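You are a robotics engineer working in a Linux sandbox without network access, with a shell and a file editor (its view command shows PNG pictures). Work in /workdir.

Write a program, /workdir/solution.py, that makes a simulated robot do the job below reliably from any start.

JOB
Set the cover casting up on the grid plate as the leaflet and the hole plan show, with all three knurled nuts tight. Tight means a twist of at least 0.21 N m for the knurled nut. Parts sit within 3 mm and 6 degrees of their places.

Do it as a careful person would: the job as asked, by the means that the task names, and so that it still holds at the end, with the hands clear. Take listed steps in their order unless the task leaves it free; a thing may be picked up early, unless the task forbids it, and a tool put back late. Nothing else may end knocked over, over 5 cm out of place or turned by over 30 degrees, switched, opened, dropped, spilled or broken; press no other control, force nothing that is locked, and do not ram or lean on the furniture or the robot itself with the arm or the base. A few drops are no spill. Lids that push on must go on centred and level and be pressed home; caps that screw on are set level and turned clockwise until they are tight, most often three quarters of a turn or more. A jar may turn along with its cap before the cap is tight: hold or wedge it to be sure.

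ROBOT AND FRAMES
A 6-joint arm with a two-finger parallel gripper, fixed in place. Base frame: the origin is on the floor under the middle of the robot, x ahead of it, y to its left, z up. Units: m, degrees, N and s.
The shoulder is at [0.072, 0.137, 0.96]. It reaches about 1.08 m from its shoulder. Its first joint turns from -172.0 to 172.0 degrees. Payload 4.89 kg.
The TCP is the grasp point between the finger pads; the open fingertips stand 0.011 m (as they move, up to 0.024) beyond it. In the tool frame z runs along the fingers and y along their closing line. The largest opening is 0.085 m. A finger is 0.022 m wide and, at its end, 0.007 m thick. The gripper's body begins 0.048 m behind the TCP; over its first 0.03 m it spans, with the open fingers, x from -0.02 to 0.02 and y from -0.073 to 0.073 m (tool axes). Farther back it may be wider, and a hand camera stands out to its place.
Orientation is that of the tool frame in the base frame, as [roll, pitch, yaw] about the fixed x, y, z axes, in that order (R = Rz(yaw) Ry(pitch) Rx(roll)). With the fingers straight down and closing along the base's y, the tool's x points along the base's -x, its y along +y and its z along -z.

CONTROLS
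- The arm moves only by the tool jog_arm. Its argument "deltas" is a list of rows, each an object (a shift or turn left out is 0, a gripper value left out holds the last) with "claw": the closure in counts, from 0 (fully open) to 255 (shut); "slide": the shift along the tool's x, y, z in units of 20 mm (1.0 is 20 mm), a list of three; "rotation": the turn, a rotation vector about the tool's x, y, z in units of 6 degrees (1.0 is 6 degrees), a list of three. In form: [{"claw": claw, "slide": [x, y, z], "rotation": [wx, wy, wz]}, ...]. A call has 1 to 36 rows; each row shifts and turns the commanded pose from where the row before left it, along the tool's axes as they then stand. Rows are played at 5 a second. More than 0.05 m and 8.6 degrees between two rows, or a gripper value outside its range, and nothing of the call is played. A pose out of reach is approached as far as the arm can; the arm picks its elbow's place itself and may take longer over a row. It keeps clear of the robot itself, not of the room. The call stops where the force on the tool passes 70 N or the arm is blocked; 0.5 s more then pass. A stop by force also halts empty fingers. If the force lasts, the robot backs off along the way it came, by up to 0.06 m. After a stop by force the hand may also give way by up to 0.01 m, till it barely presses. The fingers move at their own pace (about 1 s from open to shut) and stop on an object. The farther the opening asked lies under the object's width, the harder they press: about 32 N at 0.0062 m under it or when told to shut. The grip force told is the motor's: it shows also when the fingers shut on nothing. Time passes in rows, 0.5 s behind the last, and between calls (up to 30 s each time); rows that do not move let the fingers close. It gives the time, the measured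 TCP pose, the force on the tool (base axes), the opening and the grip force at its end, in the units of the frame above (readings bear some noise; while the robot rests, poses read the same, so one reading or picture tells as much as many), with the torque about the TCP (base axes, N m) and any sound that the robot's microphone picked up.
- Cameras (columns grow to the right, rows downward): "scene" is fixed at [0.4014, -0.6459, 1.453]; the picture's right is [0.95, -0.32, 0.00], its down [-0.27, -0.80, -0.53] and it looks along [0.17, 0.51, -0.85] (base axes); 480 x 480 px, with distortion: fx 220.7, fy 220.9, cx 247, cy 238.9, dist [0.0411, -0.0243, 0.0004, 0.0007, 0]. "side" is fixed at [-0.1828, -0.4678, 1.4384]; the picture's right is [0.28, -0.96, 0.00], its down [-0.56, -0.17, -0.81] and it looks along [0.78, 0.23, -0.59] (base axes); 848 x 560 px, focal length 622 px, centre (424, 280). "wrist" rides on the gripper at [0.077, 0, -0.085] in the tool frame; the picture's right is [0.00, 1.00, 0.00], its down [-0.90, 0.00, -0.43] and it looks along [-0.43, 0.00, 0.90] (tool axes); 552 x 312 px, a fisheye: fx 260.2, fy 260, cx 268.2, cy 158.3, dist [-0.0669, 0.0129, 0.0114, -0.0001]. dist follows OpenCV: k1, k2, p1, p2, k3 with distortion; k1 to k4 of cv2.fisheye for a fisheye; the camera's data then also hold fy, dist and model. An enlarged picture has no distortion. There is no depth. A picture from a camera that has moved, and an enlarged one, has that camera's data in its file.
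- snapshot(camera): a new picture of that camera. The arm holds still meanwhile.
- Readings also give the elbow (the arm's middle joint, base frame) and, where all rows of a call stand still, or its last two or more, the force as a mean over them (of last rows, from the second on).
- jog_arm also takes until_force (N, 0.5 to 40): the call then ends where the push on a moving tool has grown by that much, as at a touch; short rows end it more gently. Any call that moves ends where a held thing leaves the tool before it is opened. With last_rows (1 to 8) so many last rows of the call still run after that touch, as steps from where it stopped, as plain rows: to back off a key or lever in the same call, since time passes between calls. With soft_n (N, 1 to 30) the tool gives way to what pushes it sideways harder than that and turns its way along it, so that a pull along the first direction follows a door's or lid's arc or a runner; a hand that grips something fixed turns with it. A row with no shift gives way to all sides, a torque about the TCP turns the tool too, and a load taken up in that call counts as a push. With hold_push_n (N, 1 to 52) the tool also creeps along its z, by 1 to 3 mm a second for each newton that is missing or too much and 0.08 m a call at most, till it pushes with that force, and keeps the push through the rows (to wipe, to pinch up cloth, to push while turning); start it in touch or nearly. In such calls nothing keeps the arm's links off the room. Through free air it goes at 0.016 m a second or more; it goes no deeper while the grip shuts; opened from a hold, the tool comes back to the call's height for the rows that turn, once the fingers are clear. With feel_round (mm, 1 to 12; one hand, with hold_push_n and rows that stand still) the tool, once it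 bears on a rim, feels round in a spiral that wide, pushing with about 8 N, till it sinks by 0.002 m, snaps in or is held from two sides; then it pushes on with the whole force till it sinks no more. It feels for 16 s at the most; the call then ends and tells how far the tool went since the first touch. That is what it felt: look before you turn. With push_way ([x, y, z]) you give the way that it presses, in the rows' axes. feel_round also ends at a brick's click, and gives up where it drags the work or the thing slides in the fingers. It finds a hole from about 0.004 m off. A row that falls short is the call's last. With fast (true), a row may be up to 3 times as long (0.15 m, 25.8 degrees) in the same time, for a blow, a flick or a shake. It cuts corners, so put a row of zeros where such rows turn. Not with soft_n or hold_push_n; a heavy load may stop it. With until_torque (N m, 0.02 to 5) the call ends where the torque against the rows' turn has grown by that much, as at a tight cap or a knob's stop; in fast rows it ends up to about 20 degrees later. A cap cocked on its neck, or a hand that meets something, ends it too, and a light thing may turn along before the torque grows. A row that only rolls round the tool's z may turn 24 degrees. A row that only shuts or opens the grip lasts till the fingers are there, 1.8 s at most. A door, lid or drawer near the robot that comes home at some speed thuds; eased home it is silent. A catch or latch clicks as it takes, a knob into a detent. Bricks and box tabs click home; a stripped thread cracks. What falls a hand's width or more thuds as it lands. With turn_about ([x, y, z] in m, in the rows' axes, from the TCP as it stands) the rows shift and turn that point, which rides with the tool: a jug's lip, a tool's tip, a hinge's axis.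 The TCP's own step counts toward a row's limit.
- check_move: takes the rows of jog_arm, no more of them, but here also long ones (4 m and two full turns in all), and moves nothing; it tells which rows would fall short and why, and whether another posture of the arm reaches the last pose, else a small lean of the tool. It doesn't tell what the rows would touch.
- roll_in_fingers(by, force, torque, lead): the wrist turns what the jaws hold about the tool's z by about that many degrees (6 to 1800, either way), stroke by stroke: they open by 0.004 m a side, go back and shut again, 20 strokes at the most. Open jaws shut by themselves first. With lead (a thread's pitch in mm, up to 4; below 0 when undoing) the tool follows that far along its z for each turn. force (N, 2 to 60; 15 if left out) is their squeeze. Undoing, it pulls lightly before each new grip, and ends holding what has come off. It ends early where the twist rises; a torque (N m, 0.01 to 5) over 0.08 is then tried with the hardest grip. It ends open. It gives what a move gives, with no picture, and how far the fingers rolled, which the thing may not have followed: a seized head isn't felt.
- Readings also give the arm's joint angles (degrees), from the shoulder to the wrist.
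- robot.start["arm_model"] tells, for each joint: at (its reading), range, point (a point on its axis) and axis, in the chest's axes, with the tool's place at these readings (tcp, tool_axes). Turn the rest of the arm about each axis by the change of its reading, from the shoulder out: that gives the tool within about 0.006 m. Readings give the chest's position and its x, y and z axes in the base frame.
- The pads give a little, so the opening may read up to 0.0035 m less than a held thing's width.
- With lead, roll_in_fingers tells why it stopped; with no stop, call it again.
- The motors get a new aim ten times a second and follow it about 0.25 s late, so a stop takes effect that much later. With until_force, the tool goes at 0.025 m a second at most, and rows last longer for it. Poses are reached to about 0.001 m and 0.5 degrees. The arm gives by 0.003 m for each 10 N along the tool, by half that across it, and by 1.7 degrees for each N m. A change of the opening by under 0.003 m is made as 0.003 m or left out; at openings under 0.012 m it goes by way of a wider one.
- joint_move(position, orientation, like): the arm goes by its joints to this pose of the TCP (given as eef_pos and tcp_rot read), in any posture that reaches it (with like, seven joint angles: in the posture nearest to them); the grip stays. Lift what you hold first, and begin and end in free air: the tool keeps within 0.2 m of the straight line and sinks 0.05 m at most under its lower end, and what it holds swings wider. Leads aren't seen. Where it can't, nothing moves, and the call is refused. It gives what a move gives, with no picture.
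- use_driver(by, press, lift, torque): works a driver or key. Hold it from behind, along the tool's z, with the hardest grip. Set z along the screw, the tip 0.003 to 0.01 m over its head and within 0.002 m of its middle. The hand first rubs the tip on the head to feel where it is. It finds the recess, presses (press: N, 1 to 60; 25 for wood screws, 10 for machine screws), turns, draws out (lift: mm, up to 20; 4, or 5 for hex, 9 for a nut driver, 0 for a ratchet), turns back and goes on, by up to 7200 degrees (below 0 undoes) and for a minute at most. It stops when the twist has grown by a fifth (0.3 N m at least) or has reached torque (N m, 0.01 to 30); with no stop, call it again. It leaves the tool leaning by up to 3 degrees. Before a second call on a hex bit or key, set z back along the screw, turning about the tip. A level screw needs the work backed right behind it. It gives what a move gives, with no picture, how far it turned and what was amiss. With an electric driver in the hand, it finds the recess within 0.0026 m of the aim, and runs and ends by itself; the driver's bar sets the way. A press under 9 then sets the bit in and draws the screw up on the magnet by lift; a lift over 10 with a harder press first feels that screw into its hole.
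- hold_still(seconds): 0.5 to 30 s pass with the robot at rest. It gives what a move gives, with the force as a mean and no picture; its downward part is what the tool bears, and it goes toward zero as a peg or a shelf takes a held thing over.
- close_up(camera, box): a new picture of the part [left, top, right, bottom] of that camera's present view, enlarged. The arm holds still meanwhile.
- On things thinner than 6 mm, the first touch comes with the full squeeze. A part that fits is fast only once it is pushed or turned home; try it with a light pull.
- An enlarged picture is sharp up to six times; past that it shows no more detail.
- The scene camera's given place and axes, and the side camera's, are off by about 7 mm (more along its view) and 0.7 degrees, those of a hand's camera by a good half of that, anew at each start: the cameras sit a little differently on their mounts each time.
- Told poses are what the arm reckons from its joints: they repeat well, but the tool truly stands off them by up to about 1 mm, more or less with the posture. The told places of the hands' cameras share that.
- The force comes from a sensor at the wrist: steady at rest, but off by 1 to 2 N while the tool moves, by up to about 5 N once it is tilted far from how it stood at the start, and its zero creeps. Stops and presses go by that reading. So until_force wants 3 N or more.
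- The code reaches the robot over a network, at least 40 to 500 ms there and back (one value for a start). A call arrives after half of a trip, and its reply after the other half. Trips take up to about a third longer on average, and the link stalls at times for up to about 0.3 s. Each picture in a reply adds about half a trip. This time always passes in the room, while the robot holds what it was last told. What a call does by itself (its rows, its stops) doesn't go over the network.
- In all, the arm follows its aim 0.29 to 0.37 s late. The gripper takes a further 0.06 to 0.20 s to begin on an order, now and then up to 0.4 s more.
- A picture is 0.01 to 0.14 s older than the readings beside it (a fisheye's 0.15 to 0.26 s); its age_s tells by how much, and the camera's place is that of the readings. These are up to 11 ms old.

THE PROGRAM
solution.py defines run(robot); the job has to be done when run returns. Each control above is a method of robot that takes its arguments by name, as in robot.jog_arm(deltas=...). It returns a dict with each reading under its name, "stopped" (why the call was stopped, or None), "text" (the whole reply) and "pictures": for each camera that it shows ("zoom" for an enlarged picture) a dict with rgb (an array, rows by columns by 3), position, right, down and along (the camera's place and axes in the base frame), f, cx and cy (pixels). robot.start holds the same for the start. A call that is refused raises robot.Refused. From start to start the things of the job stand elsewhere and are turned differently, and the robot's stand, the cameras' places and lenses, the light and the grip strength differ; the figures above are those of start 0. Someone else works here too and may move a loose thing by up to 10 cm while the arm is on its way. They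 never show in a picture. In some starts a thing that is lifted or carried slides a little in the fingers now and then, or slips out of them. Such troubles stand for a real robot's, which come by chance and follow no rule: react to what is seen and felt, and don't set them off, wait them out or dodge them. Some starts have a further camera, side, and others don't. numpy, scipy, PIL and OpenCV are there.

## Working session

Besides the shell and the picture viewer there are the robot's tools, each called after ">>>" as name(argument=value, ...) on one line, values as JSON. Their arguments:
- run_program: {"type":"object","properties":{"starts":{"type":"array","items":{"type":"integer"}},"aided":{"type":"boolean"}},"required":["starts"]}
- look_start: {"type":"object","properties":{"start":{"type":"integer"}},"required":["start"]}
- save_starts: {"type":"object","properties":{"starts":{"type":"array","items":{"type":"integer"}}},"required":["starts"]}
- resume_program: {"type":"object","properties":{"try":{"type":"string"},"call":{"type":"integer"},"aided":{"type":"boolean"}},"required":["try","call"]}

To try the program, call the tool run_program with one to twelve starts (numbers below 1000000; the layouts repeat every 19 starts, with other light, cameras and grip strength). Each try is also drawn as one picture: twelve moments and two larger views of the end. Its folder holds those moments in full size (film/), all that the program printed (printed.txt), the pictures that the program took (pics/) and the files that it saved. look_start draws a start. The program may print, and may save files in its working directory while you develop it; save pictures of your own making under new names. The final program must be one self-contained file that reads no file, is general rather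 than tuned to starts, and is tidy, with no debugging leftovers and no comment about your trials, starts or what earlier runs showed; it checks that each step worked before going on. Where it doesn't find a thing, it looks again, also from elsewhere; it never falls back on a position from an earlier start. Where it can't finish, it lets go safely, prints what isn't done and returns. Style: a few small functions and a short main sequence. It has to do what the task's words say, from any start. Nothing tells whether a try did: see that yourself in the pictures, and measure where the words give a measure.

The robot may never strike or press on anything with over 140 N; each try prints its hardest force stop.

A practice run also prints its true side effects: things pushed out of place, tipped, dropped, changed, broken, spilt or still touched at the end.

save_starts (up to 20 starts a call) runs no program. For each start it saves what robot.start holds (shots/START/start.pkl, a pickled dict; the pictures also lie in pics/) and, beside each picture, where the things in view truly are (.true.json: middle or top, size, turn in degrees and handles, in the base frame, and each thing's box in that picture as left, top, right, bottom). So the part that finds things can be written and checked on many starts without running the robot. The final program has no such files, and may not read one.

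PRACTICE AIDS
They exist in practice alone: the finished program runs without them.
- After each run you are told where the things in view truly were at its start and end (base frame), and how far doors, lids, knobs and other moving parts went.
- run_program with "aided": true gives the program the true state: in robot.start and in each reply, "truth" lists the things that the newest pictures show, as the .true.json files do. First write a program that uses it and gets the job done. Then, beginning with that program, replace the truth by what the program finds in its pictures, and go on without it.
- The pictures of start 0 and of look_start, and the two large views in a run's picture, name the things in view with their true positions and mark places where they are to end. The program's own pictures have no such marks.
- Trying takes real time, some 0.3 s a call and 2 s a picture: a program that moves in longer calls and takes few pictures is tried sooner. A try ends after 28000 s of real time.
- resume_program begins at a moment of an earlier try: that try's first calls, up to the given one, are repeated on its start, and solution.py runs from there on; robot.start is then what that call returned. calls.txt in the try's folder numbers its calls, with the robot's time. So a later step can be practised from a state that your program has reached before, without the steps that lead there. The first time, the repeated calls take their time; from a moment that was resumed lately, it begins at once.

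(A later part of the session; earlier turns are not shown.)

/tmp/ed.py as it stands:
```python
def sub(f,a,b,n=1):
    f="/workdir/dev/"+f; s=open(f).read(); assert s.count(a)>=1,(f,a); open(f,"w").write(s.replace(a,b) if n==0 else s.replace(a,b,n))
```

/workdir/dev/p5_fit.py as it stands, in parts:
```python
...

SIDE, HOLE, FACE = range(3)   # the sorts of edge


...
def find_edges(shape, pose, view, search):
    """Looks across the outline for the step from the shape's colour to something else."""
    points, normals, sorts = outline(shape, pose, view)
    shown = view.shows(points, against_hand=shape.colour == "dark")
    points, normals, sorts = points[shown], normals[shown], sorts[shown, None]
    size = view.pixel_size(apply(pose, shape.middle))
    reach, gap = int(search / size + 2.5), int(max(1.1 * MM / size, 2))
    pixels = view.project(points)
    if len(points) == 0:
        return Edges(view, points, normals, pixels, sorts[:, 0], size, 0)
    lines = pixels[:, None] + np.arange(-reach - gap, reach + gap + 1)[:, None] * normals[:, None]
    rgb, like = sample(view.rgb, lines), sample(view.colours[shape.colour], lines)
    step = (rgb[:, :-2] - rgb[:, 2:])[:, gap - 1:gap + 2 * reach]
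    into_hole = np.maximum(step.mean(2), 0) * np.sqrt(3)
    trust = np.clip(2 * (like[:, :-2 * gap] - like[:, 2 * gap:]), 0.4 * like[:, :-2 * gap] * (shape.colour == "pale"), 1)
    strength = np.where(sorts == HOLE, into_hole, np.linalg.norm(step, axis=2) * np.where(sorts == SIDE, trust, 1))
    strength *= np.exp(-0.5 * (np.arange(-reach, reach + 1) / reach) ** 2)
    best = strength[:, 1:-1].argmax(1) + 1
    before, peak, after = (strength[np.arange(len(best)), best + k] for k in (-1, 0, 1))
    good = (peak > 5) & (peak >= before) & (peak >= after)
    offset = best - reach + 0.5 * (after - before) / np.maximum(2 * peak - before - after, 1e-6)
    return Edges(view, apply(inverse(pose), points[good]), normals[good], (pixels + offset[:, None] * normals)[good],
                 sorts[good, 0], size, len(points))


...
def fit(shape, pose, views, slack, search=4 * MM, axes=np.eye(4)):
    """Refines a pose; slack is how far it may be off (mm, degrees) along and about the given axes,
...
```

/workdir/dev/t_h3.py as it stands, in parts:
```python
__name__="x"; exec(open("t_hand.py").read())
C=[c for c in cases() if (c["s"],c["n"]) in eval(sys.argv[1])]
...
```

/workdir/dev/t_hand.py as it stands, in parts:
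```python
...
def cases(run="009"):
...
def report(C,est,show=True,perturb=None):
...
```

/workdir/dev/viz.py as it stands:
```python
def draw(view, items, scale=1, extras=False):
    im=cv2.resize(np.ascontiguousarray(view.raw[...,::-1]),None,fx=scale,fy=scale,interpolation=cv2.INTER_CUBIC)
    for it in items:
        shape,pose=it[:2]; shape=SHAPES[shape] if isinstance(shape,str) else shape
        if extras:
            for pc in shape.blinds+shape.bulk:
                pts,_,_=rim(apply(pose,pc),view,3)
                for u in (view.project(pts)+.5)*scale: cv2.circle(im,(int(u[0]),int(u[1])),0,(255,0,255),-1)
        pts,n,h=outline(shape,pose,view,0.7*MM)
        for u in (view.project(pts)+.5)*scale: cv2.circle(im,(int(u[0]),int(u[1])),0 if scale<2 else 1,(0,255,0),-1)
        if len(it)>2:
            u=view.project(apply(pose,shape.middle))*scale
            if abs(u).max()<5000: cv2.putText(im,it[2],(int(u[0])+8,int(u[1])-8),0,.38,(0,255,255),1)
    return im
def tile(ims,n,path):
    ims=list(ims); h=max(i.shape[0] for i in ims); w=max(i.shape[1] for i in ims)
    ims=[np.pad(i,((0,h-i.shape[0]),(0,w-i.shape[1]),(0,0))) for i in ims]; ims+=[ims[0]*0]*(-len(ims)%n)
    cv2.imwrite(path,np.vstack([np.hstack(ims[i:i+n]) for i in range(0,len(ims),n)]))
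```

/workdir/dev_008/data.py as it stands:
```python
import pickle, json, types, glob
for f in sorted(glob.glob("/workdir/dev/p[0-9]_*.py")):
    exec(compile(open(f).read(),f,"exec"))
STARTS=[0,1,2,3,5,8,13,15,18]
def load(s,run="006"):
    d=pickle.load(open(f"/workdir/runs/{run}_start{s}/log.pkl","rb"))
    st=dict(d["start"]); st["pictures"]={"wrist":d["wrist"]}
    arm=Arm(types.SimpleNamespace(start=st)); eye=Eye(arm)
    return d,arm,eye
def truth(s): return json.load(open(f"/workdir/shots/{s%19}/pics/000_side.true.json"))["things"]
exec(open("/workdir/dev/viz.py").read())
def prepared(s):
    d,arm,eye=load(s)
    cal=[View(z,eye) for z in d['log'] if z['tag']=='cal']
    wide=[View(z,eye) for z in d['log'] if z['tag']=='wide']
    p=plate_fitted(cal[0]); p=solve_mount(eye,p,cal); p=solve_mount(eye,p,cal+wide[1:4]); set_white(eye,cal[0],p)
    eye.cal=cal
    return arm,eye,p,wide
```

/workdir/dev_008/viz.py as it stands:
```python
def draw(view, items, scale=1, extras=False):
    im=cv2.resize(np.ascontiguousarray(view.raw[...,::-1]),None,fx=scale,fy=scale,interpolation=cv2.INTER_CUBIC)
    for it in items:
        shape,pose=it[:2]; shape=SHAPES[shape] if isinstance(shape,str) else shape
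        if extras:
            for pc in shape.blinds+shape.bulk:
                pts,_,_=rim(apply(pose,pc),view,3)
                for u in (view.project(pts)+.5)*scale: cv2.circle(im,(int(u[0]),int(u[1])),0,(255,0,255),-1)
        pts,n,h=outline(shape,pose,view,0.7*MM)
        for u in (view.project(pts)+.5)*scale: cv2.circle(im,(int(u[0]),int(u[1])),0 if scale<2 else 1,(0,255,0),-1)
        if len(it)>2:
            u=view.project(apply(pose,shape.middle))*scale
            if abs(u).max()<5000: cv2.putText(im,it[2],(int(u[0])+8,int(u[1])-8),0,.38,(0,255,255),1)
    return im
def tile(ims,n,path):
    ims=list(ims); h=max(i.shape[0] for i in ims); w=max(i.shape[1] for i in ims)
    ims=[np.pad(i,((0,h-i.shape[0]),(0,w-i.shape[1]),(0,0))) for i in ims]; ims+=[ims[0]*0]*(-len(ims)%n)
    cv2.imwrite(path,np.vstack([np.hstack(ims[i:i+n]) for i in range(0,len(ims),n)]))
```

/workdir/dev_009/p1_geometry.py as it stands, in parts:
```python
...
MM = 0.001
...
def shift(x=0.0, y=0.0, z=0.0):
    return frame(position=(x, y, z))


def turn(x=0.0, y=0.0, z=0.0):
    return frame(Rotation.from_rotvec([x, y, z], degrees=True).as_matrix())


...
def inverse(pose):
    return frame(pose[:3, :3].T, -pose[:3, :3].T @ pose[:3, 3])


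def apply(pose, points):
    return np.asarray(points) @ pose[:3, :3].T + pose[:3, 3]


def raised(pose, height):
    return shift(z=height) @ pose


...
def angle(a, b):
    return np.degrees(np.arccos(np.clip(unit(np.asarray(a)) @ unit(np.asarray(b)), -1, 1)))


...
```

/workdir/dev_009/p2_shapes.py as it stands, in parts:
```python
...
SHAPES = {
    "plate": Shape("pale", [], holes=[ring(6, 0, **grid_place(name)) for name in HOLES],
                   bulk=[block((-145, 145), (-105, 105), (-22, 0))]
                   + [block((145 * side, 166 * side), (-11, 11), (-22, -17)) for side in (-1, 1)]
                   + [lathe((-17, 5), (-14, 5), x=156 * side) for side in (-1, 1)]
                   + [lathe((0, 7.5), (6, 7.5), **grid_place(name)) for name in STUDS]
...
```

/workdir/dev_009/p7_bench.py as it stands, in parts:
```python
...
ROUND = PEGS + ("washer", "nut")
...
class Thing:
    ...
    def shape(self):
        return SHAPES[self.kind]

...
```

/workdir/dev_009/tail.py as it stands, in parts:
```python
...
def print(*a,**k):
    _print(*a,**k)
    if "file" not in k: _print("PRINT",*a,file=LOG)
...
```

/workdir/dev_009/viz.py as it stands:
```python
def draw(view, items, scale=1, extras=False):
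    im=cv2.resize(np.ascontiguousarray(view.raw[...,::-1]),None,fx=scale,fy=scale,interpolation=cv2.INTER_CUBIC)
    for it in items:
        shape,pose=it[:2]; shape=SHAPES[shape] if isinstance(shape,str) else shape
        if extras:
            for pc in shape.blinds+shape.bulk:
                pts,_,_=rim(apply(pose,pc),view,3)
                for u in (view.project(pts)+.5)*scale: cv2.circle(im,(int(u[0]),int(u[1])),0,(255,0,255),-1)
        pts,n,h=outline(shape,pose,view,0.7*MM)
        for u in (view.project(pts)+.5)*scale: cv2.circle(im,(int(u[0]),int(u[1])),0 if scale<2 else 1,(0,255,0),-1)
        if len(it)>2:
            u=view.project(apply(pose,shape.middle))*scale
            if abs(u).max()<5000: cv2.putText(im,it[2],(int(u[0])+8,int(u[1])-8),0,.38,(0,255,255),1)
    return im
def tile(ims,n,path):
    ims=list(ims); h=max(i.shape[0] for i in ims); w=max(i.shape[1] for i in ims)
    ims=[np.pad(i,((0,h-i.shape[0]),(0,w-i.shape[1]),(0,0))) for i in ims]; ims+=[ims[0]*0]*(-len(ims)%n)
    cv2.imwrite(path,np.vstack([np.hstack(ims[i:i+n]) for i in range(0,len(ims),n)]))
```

View /workdir/v/a.jpg

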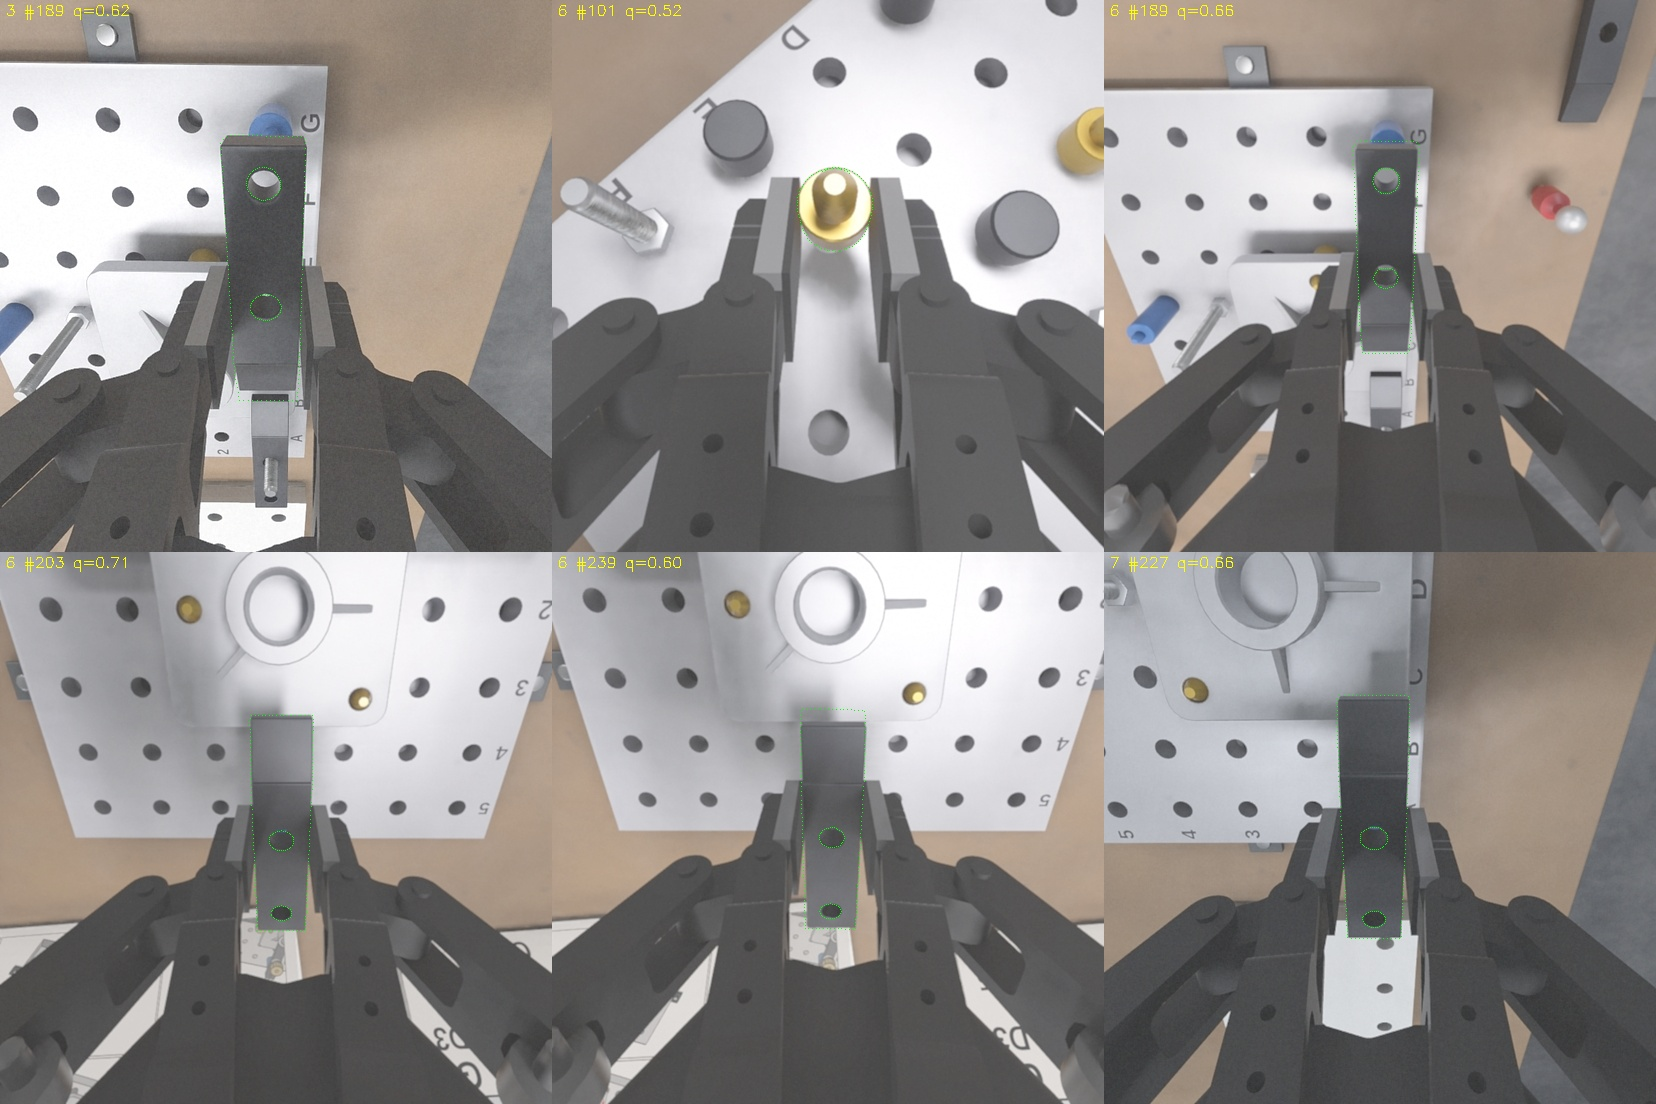

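```bash
cd /workdir/dev; python3 - <<'E'
exec(open("/tmp/ed.py").read())
sub("p5_fit.py",'''    trust = np.clip(2 * (like[:, :-2 * gap] - like[:, 2 * gap:]), 0.4 * like[:, :-2 * gap] * (shape.colour == "pale"), 1)
''','''    plausible = {"pale": 0.4, "dark": DK * (step.mean(2) < 0)}.get(shape.colour, 0)
    trust = np.clip(2 * (like[:, :-2 * gap] - like[:, 2 * gap:]), plausible * like[:, :-2 * gap], 1)
''')
sub("p5_fit.py","SIDE, HOLE, FACE = range(3)","DK=0.4\nSIDE, HOLE, FACE = range(3)")
E
cat > t_h2.py <<'E'
__name__="x"; exec(open("t_hand.py").read())
C=[c for c in cases() if c["first"]]
def mk(sx,sz,sp,sw):
    return lambda c,p0:fit(SHAPES[c["kind"]],p0,[c["view"]],(sx,1,sz,0.5,sp,0.1 if c["kind"] in ROUND else 1,*sw),axes=c["hand"])
C=[c for c in C if c["kind"] in ("clamp","button")]
for DK in (0,0.4,0.7):
  for a in eval(sys.argv[1]):
    print("=====",DK,a); report(C,mk(*a))
E
python3 t_h2.py "[(1.2,0.8,1,(0.3,0.3,0.6)),(1.2,5,5,(0.3,0.3,0.6))]"
```

```text
===== 0 (1.2, 0.8, 1, (0.3, 0.3, 0.6))
    13 #76 button 35/55 q=0.74 ez=2.3 d=[2.  0.9 0.3] r=[ 0.3 -5.3  0. ]
    3 #189 clamp 0/0 q=0.62 ez=0.5 d=[-1.3  1.2 -0.3] r=[-0.1 -3.9 -0.5]
    6 #189 clamp 0/0 q=0.66 ez=3.9 d=[ 0.9 -0.2  1.4] r=[-0.1 -0.5 -0.2]
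    6 #239 clamp 0/0 q=0.60 ez=2.4 d=[ 1.   0.7 -1.4] r=[-0.1  0.6  0.4]
button   n=33 ez mean 0.28 rms 0.71 max 2.3 | pitch mean 0.1 rms 1.4 | q 0.79 min 0.60 | dx 0.4+-0.9
clamp    n=32 ez mean 0.50 rms 0.96 max 3.9 | pitch mean 0.3 rms 0.9 | q 0.80 min 0.60 | dx 0.0+-1.2
time/case 0.13
===== 0 (1.2, 5, 5, (0.3, 0.3, 0.6))
    10 #61 button 0/0 q=0.71 ez=1.5 d=[ 0.5 -0.8 -1. ] r=[ 0.6 -3.5 -0. ]
    13 #76 button 35/55 q=0.76 ez=-0.5 d=[0.1 0.9 2.5] r=[ 0.2 -7.1  0. ]
    3 #189 clamp 0/0 q=0.65 ez=0.4 d=[-1.4  1.2 -0.1] r=[-0.1 -4.2 -0.5]
    6 #189 clamp 0/0 q=0.67 ez=2.8 d=[ 0.4 -0.2  2.5] r=[-0.  -1.1 -0.1]
    6 #203 clamp 0/0 q=0.66 ez=7.0 d=[ 2.6  0.4 -6.9] r=[-0.1  3.8 -1.1]
    6 #239 clamp 0/0 q=0.62 ez=7.8 d=[ 5.4  0.3 -6.8] r=[ 0.1  3.9 -1.1]
    7 #64 button 0/0 q=0.76 ez=2.2 d=[ 0.4 -0.1 -0.7] r=[-0.1 -4.  -0. ]
button   n=33 ez mean -0.15 rms 0.87 max 2.2 | pitch mean 0.0 rms 1.9 | q 0.79 min 0.59 | dx 0.0+-0.5
clamp    n=32 ez mean 0.95 rms 2.02 max 7.8 | pitch mean 0.4 rms 1.5 | q 0.80 min 0.60 | dx 0.3+-1.4
time/case 0.05
===== 0.4 (1.2, 0.8, 1, (0.3, 0.3, 0.6))
    13 #76 button 35/55 q=0.82 ez=2.3 d=[2.  0.9 0.3] r=[ 0.3 -5.4  0. ]
    3 #189 clamp 0/0 q=0.71 ez=0.6 d=[-1.2  1.4 -0.4] r=[-0.1 -3.8 -0.8]
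    6 #189 clamp 0/0 q=0.81 ez=3.9 d=[ 0.9 -0.2  1.4] r=[-0.1 -0.6 -0.2]
    6 #239 clamp 0/0 q=0.83 ez=0.1 d=[-3.4  1.   0.9] r=[-0.   3.5  0.2]
button   n=33 ez mean 0.29 rms 0.71 max 2.3 | pitch mean 0.1 rms 1.3 | q 0.88 min 0.72 | dx 0.4+-0.8
clamp    n=32 ez mean 0.36 rms 0.84 max 3.9 | pitch mean 0.4 rms 1.1 | q 0.88 min 0.71 | dx -0.2+-1.2
time/case 0.05
===== 0.4 (1.2, 5, 5, (0.3, 0.3, 0.6))
    13 #76 button 35/55 q=0.87 ez=-0.3 d=[0.2 1.  2.3] r=[ 0.1 -7.4  0. ]
    3 #189 clamp 0/0 q=0.72 ez=0.5 d=[-1.3  1.4 -0.2] r=[-0.1 -4.2 -0.8]
    3 #203 clamp 0/0 q=0.69 ez=0.6 d=[1.2 1.9 2.2] r=[-0.2 -3.5 -1. ]
    6 #189 clamp 0/0 q=0.81 ez=2.7 d=[ 0.3 -0.2  2.6] r=[-0.1 -1.1 -0.1]
    6 #239 clamp 0/0 q=0.81 ez=1.0 d=[-2.7  1.   0. ] r=[-0.1  4.5  0.1]
    7 #64 button 0/0 q=0.81 ez=2.3 d=[ 0.4 -0.1 -0.8] r=[-0.1 -4.  -0. ]
button   n=33 ez mean -0.09 rms 0.84 max 2.3 | pitch mean 0.1 rms 1.8 | q 0.88 min 0.67 | dx 0.1+-0.5
clamp    n=32 ez mean 0.48 rms 0.85 max 2.7 | pitch mean 0.3 rms 1.4 | q 0.88 min 0.69 | dx -0.1+-1.1
time/case 0.05
===== 0.7 (1.2, 0.8, 1, (0.3, 0.3, 0.6))
    13 #76 button 35/55 q=0.84 ez=2.3 d=[2.  0.9 0.3] r=[ 0.4 -5.4  0. ]
    6 #189 clamp 0/0 q=0.81 ez=3.9 d=[ 0.9 -0.2  1.4] r=[-0.1 -0.6 -0.2]
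    6 #239 clamp 0/0 q=0.82 ez=0.2 d=[-3.4  1.   0.9] r=[-0.   3.6  0.2]
button   n=33 ez mean 0.30 rms 0.70 max 2.3 | pitch mean 0.1 rms 1.4 | q 0.90 min 0.73 | dx 0.4+-0.8
clamp    n=32 ez mean 0.35 rms 0.83 max 3.9 | pitch mean 0.5 rms 0.9 | q 0.89 min 0.79 | dx -0.2+-1.2
time/case 0.04
===== 0.7 (1.2, 5, 5, (0.3, 0.3, 0.6))
    13 #76 button 35/55 q=0.88 ez=-0.4 d=[0.2 0.9 2.3] r=[ 0.2 -7.4  0. ]
    3 #189 clamp 0/0 q=0.78 ez=0.4 d=[-1.3  1.4 -0.2] r=[-0.1 -4.2 -0.8]
    3 #203 clamp 0/0 q=0.69 ez=0.6 d=[1.2 1.9 2.2] r=[-0.2 -3.6 -1. ]
    6 #189 clamp 0/0 q=0.81 ez=2.7 d=[ 0.3 -0.2  2.6] r=[-0.1 -1.1 -0.1]
    6 #239 clamp 0/0 q=0.81 ez=1.0 d=[-2.7  1.  -0. ] r=[-0.1  4.5  0.1]
    7 #64 button 0/0 q=0.85 ez=2.2 d=[ 0.4 -0.1 -0.7] r=[-0.2 -4.1 -0. ]
button   n=33 ez mean -0.08 rms 0.84 max 2.2 | pitch mean 0.2 rms 1.8 | q 0.90 min 0.74 | dx 0.1+-0.5
clamp    n=32 ez mean 0.47 rms 0.84 max 2.7 | pitch mean 0.3 rms 1.4 | q 0.89 min 0.69 | dx -0.1+-1.1
time/case 0.04
```

```bash
cd /workdir/dev; cat > t_h2.py <<'E'
__name__="x"; exec(open("t_hand.py").read())
C=[c for c in cases() if c["first"]]
USED=[0]
def est(c,p0):
    sh=SHAPES[c["kind"]]; hand=c["hand"]; yaw=0.1 if c["kind"] in ROUND else 1; sw=(0.3,0.3,0.6); V=[c["view"]]
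    p,q=fit(sh,p0,V,(1.2,1,0.8,0.5,1,yaw,*sw),axes=hand)
    d=(apply(p,sh.middle)-apply(p0,sh.middle))@hand[:3,:3]
    if q>0.7 and np.hypot(d[0],d[2])<TH*MM and angle(p[:3,2],p0[:3,2])<3: return p,q
    USED[0]+=1
    piv=hand@shift(z=0.01)
    fits=[fit(sh,raised(piv@turn(y=pitch)@inverse(piv)@p0,-drop*MM),V,(SX,1,5,0.5,SP,yaw,*sw),axes=hand) for drop,pitch in product((0,5,10),(0,-10,10))]
    return max(fits+[(p,q-MG)],key=lambda r:r[1])
TH,SX,SP,MG=eval(sys.argv[1])
print("== none"); report(C,est); print("loose used",USED,len(C))
for c in C: c["pose0"]=c["pose"]
for pert in ((0,0,3,0,0,0),(0,0,7,0,0,0),(0,0,2,0,12,0),(0,0,2,0,-12,0),(2.5,0,0,0,0,0)):
    print("==",pert); USED[0]=0; report(C,est,False,pert); print("loose used",USED)
E
python3 t_h2.py "(1.8,1.5,5,0.03)"
```

```text
== none
    10 #275 washer 0/0 q=0.68 ez=1.9 d=[ 0.5 -1.2 -1.9] r=[-0.1 -5.2  0. ]
    11 #302 washer 0/0 q=0.80 ez=2.7 d=[-1.5  0.6 -1.8] r=[ 0.3 -1.1  0. ]
    13 #76 button 35/55 q=0.93 ez=-1.0 d=[-0.1  0.9  3. ] r=[ 0.4 -6.7  0.1]
    17 #209 washer 0/0 q=0.65 ez=3.1 d=[ 0.5  0.8 -2.4] r=[ 0.2 -0.4  0. ]
    17 #223 washer 0/0 q=0.70 ez=1.5 d=[ 0.3 -1.4 -1.5] r=[ 0.1 -4.5 -0. ]
    3 #217 washer 0/0 q=0.72 ez=3.1 d=[ 0.7  0.8 -3.1] r=[ 0.1 -3.3  0. ]
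    6 #101 dowel 45/45 q=0.84 ez=-9.1 d=[-8.3  1.1  8.7] r=[  0.1 -11.3  -0. ]
    6 #189 clamp 0/0 q=0.81 ez=3.9 d=[ 0.9 -0.2  1.4] r=[-0.1 -0.6 -0.2]
    6 #239 clamp 0/0 q=0.83 ez=-0.6 d=[-3.8  1.   1.6] r=[-0.   3.7  0.2]
    7 #64 button 0/0 q=0.84 ez=4.7 d=[ 2.1 -0.1 -3.2] r=[-0.2 -4.3 -0. ]
    9 #249 washer 0/0 q=0.72 ez=0.7 d=[ 2.   0.7 -0.1] r=[-0.1 -4.7 -0. ]
button   n=33 ez mean 0.31 rms 1.00 max 4.7 | pitch mean 0.1 rms 1.6 | q 0.88 min 0.72 | dx 0.4+-0.9
dowel    n=20 ez mean -0.29 rms 2.09 max 9.1 | pitch mean -0.5 rms 2.6 | q 0.86 min 0.71 | dx -0.4+-1.9
heel     n=30 ez mean 0.54 rms 0.76 max 1.9 | pitch mean 1.2 rms 1.4 | q 0.87 min 0.75 | dx 0.3+-0.9
casting  n=10 ez mean -0.60 rms 0.77 max 1.2 | pitch mean -0.4 rms 0.5 | q 0.85 min 0.81 | dx -0.3+-1.0
clamp    n=32 ez mean 0.33 rms 0.88 max 3.9 | pitch mean 0.5 rms 0.9 | q 0.89 min 0.76 | dx -0.2+-1.2
washer   n=30 ez mean 0.99 rms 1.31 max 3.1 | pitch mean -1.5 rms 2.0 | q 0.75 min 0.61 | dx 0.6+-0.7
nut      n=30 ez mean 0.41 rms 0.58 max 1.4 | pitch mean -0.2 rms 0.3 | q 0.88 min 0.76 | dx 0.1+-0.7
ball     n=10 ez mean 0.11 rms 0.43 max 0.7 | pitch mean -0.4 rms 0.6 | q 0.78 min 0.66 | dx 0.0+-0.7
time/case 0.24
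loose used [31] 195
== (0, 0, 3, 0, 0, 0)
button   n=33 ez mean 1.26 rms 2.29 max 4.9 | pitch mean 0.0 rms 1.2 | q 0.89 min 0.69 | dx 1.1+-1.1
dowel    n=20 ez mean 1.39 rms 1.66 max 3.0 | pitch mean -0.1 rms 2.2 | q 0.86 min 0.67 | dx 0.9+-0.8
heel     n=30 ez mean 0.73 rms 1.95 max 3.5 | pitch mean 1.5 rms 1.9 | q 0.88 min 0.73 | dx 0.5+-1.0
casting  n=10 ez mean -0.72 rms 0.84 max 1.2 | pitch mean -0.4 rms 0.5 | q 0.86 min 0.81 | dx -0.4+-0.9
clamp    n=32 ez mean 0.59 rms 0.98 max 2.8 | pitch mean 0.7 rms 1.0 | q 0.89 min 0.75 | dx -0.0+-1.2
washer   n=30 ez mean 1.36 rms 1.74 max 3.6 | pitch mean -2.2 rms 2.8 | q 0.76 min 0.61 | dx 0.9+-0.8
nut      n=30 ez mean 1.39 rms 1.78 max 3.1 | pitch mean -0.4 rms 0.5 | q 0.89 min 0.76 | dx 0.8+-0.6
ball     n=10 ez mean 1.10 rms 1.61 max 3.0 | pitch mean -0.8 rms 1.2 | q 0.79 min 0.67 | dx 0.8+-0.6
time/case 0.33
loose used [131]
== (0, 0, 7, 0, 0, 0)
button   n=33 ez mean 1.03 rms 2.45 max 8.4 | pitch mean 0.3 rms 1.7 | q 0.88 min 0.68 | dx 0.9+-1.5
dowel    n=20 ez mean 0.66 rms 2.42 max 7.8 | pitch mean 0.0 rms 2.2 | q 0.86 min 0.65 | dx 0.4+-1.9
heel     n=30 ez mean 0.89 rms 1.84 max 6.3 | pitch mean 1.7 rms 2.0 | q 0.89 min 0.75 | dx 0.6+-1.4
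casting  n=10 ez mean -0.66 rms 0.81 max 1.3 | pitch mean -0.4 rms 0.5 | q 0.86 min 0.82 | dx -0.4+-0.9
clamp    n=32 ez mean 0.68 rms 1.42 max 6.4 | pitch mean 0.6 rms 1.0 | q 0.89 min 0.72 | dx -0.0+-1.3
washer   n=30 ez mean 1.46 rms 2.05 max 5.6 | pitch mean -2.2 rms 2.8 | q 0.76 min 0.61 | dx 0.9+-0.9
nut      n=30 ez mean 0.72 rms 0.86 max 1.5 | pitch mean -0.3 rms 0.5 | q 0.89 min 0.77 | dx 0.3+-0.5
ball     n=10 ez mean 0.92 rms 1.16 max 2.3 | pitch mean -0.7 rms 1.0 | q 0.79 min 0.66 | dx 0.7+-0.5
time/case 0.43
loose used [194]
== (0, 0, 2, 0, 12, 0)
button   n=33 ez mean -1.11 rms 1.80 max 3.4 | pitch mean 0.3 rms 2.3 | q 0.89 min 0.76 | dx -0.7+-1.0
dowel    n=20 ez mean -0.17 rms 3.07 max 12.5 | pitch mean -0.7 rms 1.6 | q 0.86 min 0.59 | dx -0.1+-2.4
heel     n=30 ez mean -0.90 rms 1.71 max 4.4 | pitch mean 2.1 rms 2.4 | q 0.89 min 0.75 | dx -0.8+-1.2
casting  n=10 ez mean -0.78 rms 0.91 max 1.3 | pitch mean -0.4 rms 0.5 | q 0.85 min 0.81 | dx -0.4+-0.9
clamp    n=32 ez mean 0.57 rms 1.41 max 3.7 | pitch mean -1.8 rms 4.7 | q 0.86 min 0.72 | dx -0.3+-1.5
washer   n=30 ez mean 0.24 rms 1.13 max 2.7 | pitch mean -3.8 rms 4.9 | q 0.76 min 0.60 | dx -0.0+-0.9
nut      n=30 ez mean -0.18 rms 0.84 max 2.1 | pitch mean -0.9 rms 2.5 | q 0.87 min 0.75 | dx -0.4+-0.6
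ball     n=10 ez mean -1.16 rms 4.73 max 14.9 | pitch mean -3.6 rms 8.4 | q 0.80 min 0.69 | dx 0.4+-0.4
time/case 0.41
loose used [186]
== (0, 0, 2, 0, -12, 0)
button   n=33 ez mean 0.91 rms 1.87 max 5.1 | pitch mean 0.3 rms 1.4 | q 0.90 min 0.76 | dx 0.9+-1.1
dowel    n=20 ez mean 0.90 rms 1.91 max 6.0 | pitch mean 2.1 rms 7.2 | q 0.87 min 0.72 | dx 0.6+-0.7
heel     n=30 ez mean 0.98 rms 1.61 max 3.7 | pitch mean 2.2 rms 3.0 | q 0.89 min 0.71 | dx 0.7+-1.1
casting  n=10 ez mean -0.64 rms 0.76 max 1.2 | pitch mean -0.3 rms 0.5 | q 0.86 min 0.81 | dx -0.4+-0.9
clamp    n=32 ez mean 0.62 rms 0.94 max 2.8 | pitch mean 0.7 rms 1.1 | q 0.90 min 0.77 | dx -0.0+-1.2
washer   n=30 ez mean 2.22 rms 2.47 max 4.4 | pitch mean -1.6 rms 2.8 | q 0.76 min 0.61 | dx 1.5+-1.0
nut      n=30 ez mean 1.18 rms 1.32 max 2.1 | pitch mean -0.1 rms 0.4 | q 0.89 min 0.77 | dx 0.7+-0.7
ball     n=10 ez mean 0.37 rms 0.84 max 1.6 | pitch mean -0.4 rms 1.0 | q 0.80 min 0.68 | dx 0.3+-0.5
time/case 0.44
loose used [193]
== (2.5, 0, 0, 0, 0, 0)
button   n=33 ez mean -0.86 rms 1.55 max 3.1 | pitch mean 0.5 rms 2.1 | q 0.89 min 0.76 | dx -0.5+-0.9
dowel    n=20 ez mean -1.29 rms 2.16 max 6.8 | pitch mean 1.1 rms 4.3 | q 0.85 min 0.71 | dx -1.2+-1.4
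heel     n=30 ez mean -0.90 rms 1.57 max 4.2 | pitch mean 2.2 rms 2.5 | q 0.88 min 0.75 | dx -0.8+-1.3
casting  n=10 ez mean -0.82 rms 0.96 max 1.4 | pitch mean -0.3 rms 0.5 | q 0.85 min 0.81 | dx -0.5+-0.9
clamp    n=32 ez mean 0.05 rms 1.11 max 4.8 | pitch mean 0.4 rms 0.6 | q 0.89 min 0.75 | dx -0.3+-1.6
washer   n=30 ez mean -0.56 rms 1.41 max 3.8 | pitch mean -2.6 rms 3.2 | q 0.75 min 0.61 | dx -0.6+-1.1
nut      n=30 ez mean -0.79 rms 1.22 max 3.1 | pitch mean 0.0 rms 0.3 | q 0.87 min 0.76 | dx -0.8+-0.5
ball     n=10 ez mean -2.80 rms 4.98 max 14.9 | pitch mean -1.2 rms 2.6 | q 0.77 min 0.66 | dx -1.4+-1.1
time/case 0.35
loose used [151]
```

```bash
cd /workdir/dev; python3 - <<'E'
import cv2,numpy as np
exec(open("viz.py").read())
ims=[cv2.imread(f"/workdir/runs/{r}/fit{n:03d}.jpg") for r,n in (("008_start8",354),("009_start6",79),("009_start6",85),("009_start3",329),("009_start13",76),("008_start3",141))]
tile([(255*(im/255.)**0.7).astype(np.uint8) for im in ims],3,"/workdir/v/a.jpg")
E
grep -A8 "fit #354 ball" /workdir/runs/008_start8/log.txt | cut -c1-260;  grep -A22 "fit #79 dowel" /workdir/runs/009_start6/log.txt | cut -c1-260; grep -A8 "fit #329 ball" /workdir/runs/009_start3/log.txt | cut -c1-260
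```

```text
  fit #354 ball q=0.70 d=[ 2.9  0.9 -0.9] r=[ 0.  14.9 -0. ]
  fit #354 plate q=1.00 d=[-0.5 -0.3 -0.3] r=[ 0. -0. -0.]
seat home [ 0.5987 -0.3699  0.7898]
  #355 t=1218 jog_arm rows=4  pos=[0.5987, -0.3697, 0.8054] F=[0.0, -0.4, -0.9] T=[0.07, 0.02, 0.06] w=0.0172 g=30.9 stop=None
  #356 t=1220 jog_arm rows=15 {'until_force': 8} pos=[0.5993, -0.3696, 0.8038] F=[0.2, -0.1, 0.7] T=[0.02, -0.04, 0.02] w=0.0172 g=31.0 stop=stopped in row 5: the force on the tool changed by as much as was asked; the commanded pose now lies on the row's line,
  #357 t=1230 jog_arm rows=5 {'hold_push_n': 10, 'feel_round': 4, 'push_way': [-0.6441236297613865, -8.326672684688674e-17, 0.7649214009184319]} pos=[0.6001, -0.3692, 0.7918] F=[0.1, -0.2, 1.0] T=[-0.04, 0.04, 0.01] w=0.0172 g=31.3 stop=stopped in row 5: it sa
      ["joints allow a turn about the tool's z of: [100.0, -240.0]", 'the tool went since the first touch: [0.0012, 0.0005, -0.0118]', 'stopped in row 5: it sank and bears again, or is held from two sides; the commanded pose is now the measured one']
  #358 t=1231 jog_arm rows=1  pos=[0.6001, -0.3692, 0.7918] F=[0.2, -0.2, 0.3] T=[-0.01, 0.07, 0.05] w=0.0251 g=0.0 stop=None
  #359 t=1233 jog_arm rows=6  pos=[0.6006, -0.3684, 0.842] F=[0.4, -0.1, -1.1] T=[0.08, 0.0, 0.05] w=0.0251 g=0.1 stop=None
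  fit #79 dowel q=0.89 d=[-0.2  1.4  1.1] r=[ 0.2 -0.6 -0. ]
  fit #79 plate q=1.00 d=[0.2 0.8 0.3] r=[ 0. -0. -0.]
seat home [ 0.7981 -0.3169  0.7923]
  #80 t=177 jog_arm rows=3  pos=[0.7981, -0.3162, 0.8081] F=[-1.4, -0.1, -3.9] T=[-0.18, -0.38, 0.07] w=0.0176 g=22.9 stop=None
  #81 t=180 jog_arm rows=15 {'until_force': 8} pos=[0.7985, -0.3164, 0.8029] F=[-1.4, -0.3, -3.0] T=[-0.17, -0.35, 0.07] w=0.0176 g=22.6 stop=stopped in row 9: the force on the tool changed by as much as was asked; the commanded pose now lies on the row's line
  #82 t=197 jog_arm rows=5 {'hold_push_n': 10, 'feel_round': 4, 'push_way': [0.5692795234308443, -5.551115123125783e-17, 0.8221440410307377]} pos=[0.7979, -0.3196, 0.7985] F=[8.6, 4.5, 3.9] T=[-0.12, -0.78, 0.19] w=0.0176 g=23.3 stop=None
      ["joints allow a turn about the tool's z of: [160.0, -190.0]", 'the tool went since the first touch: [-0.0007, -0.0025, -0.0044]']
line_up to [-40.   0. -12.]
  #83 t=199 jog_arm rows=5  pos=[0.797, -0.3192, 0.8737] F=[-1.7, -0.9, -4.9] T=[-0.15, -0.45, 0.12] w=0.0176 g=22.4 stop=None
  #84 t=201 jog_arm rows=4  pos=[0.799, -0.3174, 0.8251] F=[-1.5, -0.3, -4.1] T=[-0.18, -0.4, 0.1] w=0.0176 g=22.6 stop=None
  fit #85 dowel q=0.84 d=[-2.7 -0.1 -2.2] r=[-1.4 12.1  0. ]
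  fit #85 plate q=1.00 d=[-0.1  0.6  0.1] r=[ 0. -0. -0.]
seat home [ 0.7957 -0.3141  0.7848]
  #86 t=202 jog_arm rows=4  pos=[0.7958, -0.314, 0.8004] F=[-2.2, -1.0, -5.3] T=[-0.26, -0.6, 0.21] w=0.0176 g=22.7 stop=None
  #87 t=205 jog_arm rows=15 {'until_force': 8} pos=[0.7958, -0.314, 0.7957] F=[-2.4, -0.5, -4.4] T=[-0.33, -0.61, 0.18] w=0.0176 g=21.9 stop=stopped in row 9: the force on the tool changed by as much as was asked; the commanded pose now lies on the row's line,
  #88 t=210 jog_arm rows=5 {'hold_push_n': 10, 'feel_round': 4, 'push_way': [0.7301622766207523, 0.014309406263708913, 0.6831239204510262]} pos=[0.7981, -0.3153, 0.7866] F=[-1.9, -1.4, -3.1] T=[-0.3, -0.65, 0.2] w=0.0176 g=23.3 stop=stopped in row 5: it sank a
      ["joints allow a turn about the tool's z of: [160.0, -180.0]", 'the tool went since the first touch: [0.0024, -0.0017, -0.0088]', 'stopped in row 5: it sank and bears again, or is held from two sides; the commanded pose is now the measured one']
  #89 t=212 jog_arm rows=1  pos=[0.798, -0.3152, 0.7866] F=[-2.3, -0.9, -4.6] T=[-0.28, -0.59, 0.21] w=0.0256 g=0.1 stop=None
  #90 t=214 jog_arm rows=6  pos=[0.7981, -0.3154, 0.8363] F=[-2.4, -0.8, -5.9] T=[-0.39, -0.7, 0.21] w=0.0256 g=0.0 stop=None
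is_home 
  fit #91 dowel q=1.00 d=[ 0.2  0.6 -0.3] r=[ 0. -0.  0.]
install ======== ('dowel', 'E2', -12, 0)
pick dowel at [-207.  170.    2.] cost 5.9 lean 45/45
  fit #329 ball q=0.74 d=[ 0.7  1.4 -0.9] r=[ 0.8 -0.5 -0. ]
  fit #329 plate q=1.00 d=[-0.1 -0.1  0.1] r=[-0. -0. -0.]
seat home [ 0.612  -0.4987  0.7887]
  #330 t=1150 jog_arm rows=3  pos=[0.6116, -0.4991, 0.8051] F=[1.8, 0.2, 0.1] T=[-0.02, 0.24, -0.01] w=0.0179 g=25.6 stop=None
  #331 t=1152 jog_arm rows=15 {'until_force': 8} pos=[0.6116, -0.4985, 0.7998] F=[1.9, 0.4, -0.1] T=[0.12, 0.27, -0.04] w=0.0179 g=24.7 stop=stopped in row 7: the force on the tool changed by as much as was asked; the commanded pose now lies on the row's line,
  #332 t=1158 jog_arm rows=5 {'hold_push_n': 10, 'feel_round': 4, 'push_way': [-0.0034906514152237317, -0.013962095276764792, 0.9998964322609514]} pos=[0.6106, -0.4976, 0.7896] F=[3.6, 1.0, 0.5] T=[-0.02, 0.36, -0.02] w=0.0176 g=24.7 stop=stopped in row 5: it 
      ["joints allow a turn about the tool's z of: [160.0, -180.0]", 'the tool went since the first touch: [-0.001, 0.0009, 0.0001]', 'stopped in row 5: it sank and bears again, or is held from two sides; the commanded pose is now the measured one']
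  #333 t=1160 jog_arm rows=1  pos=[0.6106, -0.4977, 0.7896] F=[2.6, 0.6, -0.1] T=[-0.07, 0.35, -0.03] w=0.0256 g=0.1 stop=None
  #334 t=1162 jog_arm rows=6  pos=[0.6104, -0.4975, 0.8398] F=[3.0, -0.3, -0.8] T=[0.02, 0.41, -0.04] w=0.0256 g=0.0 stop=None
```

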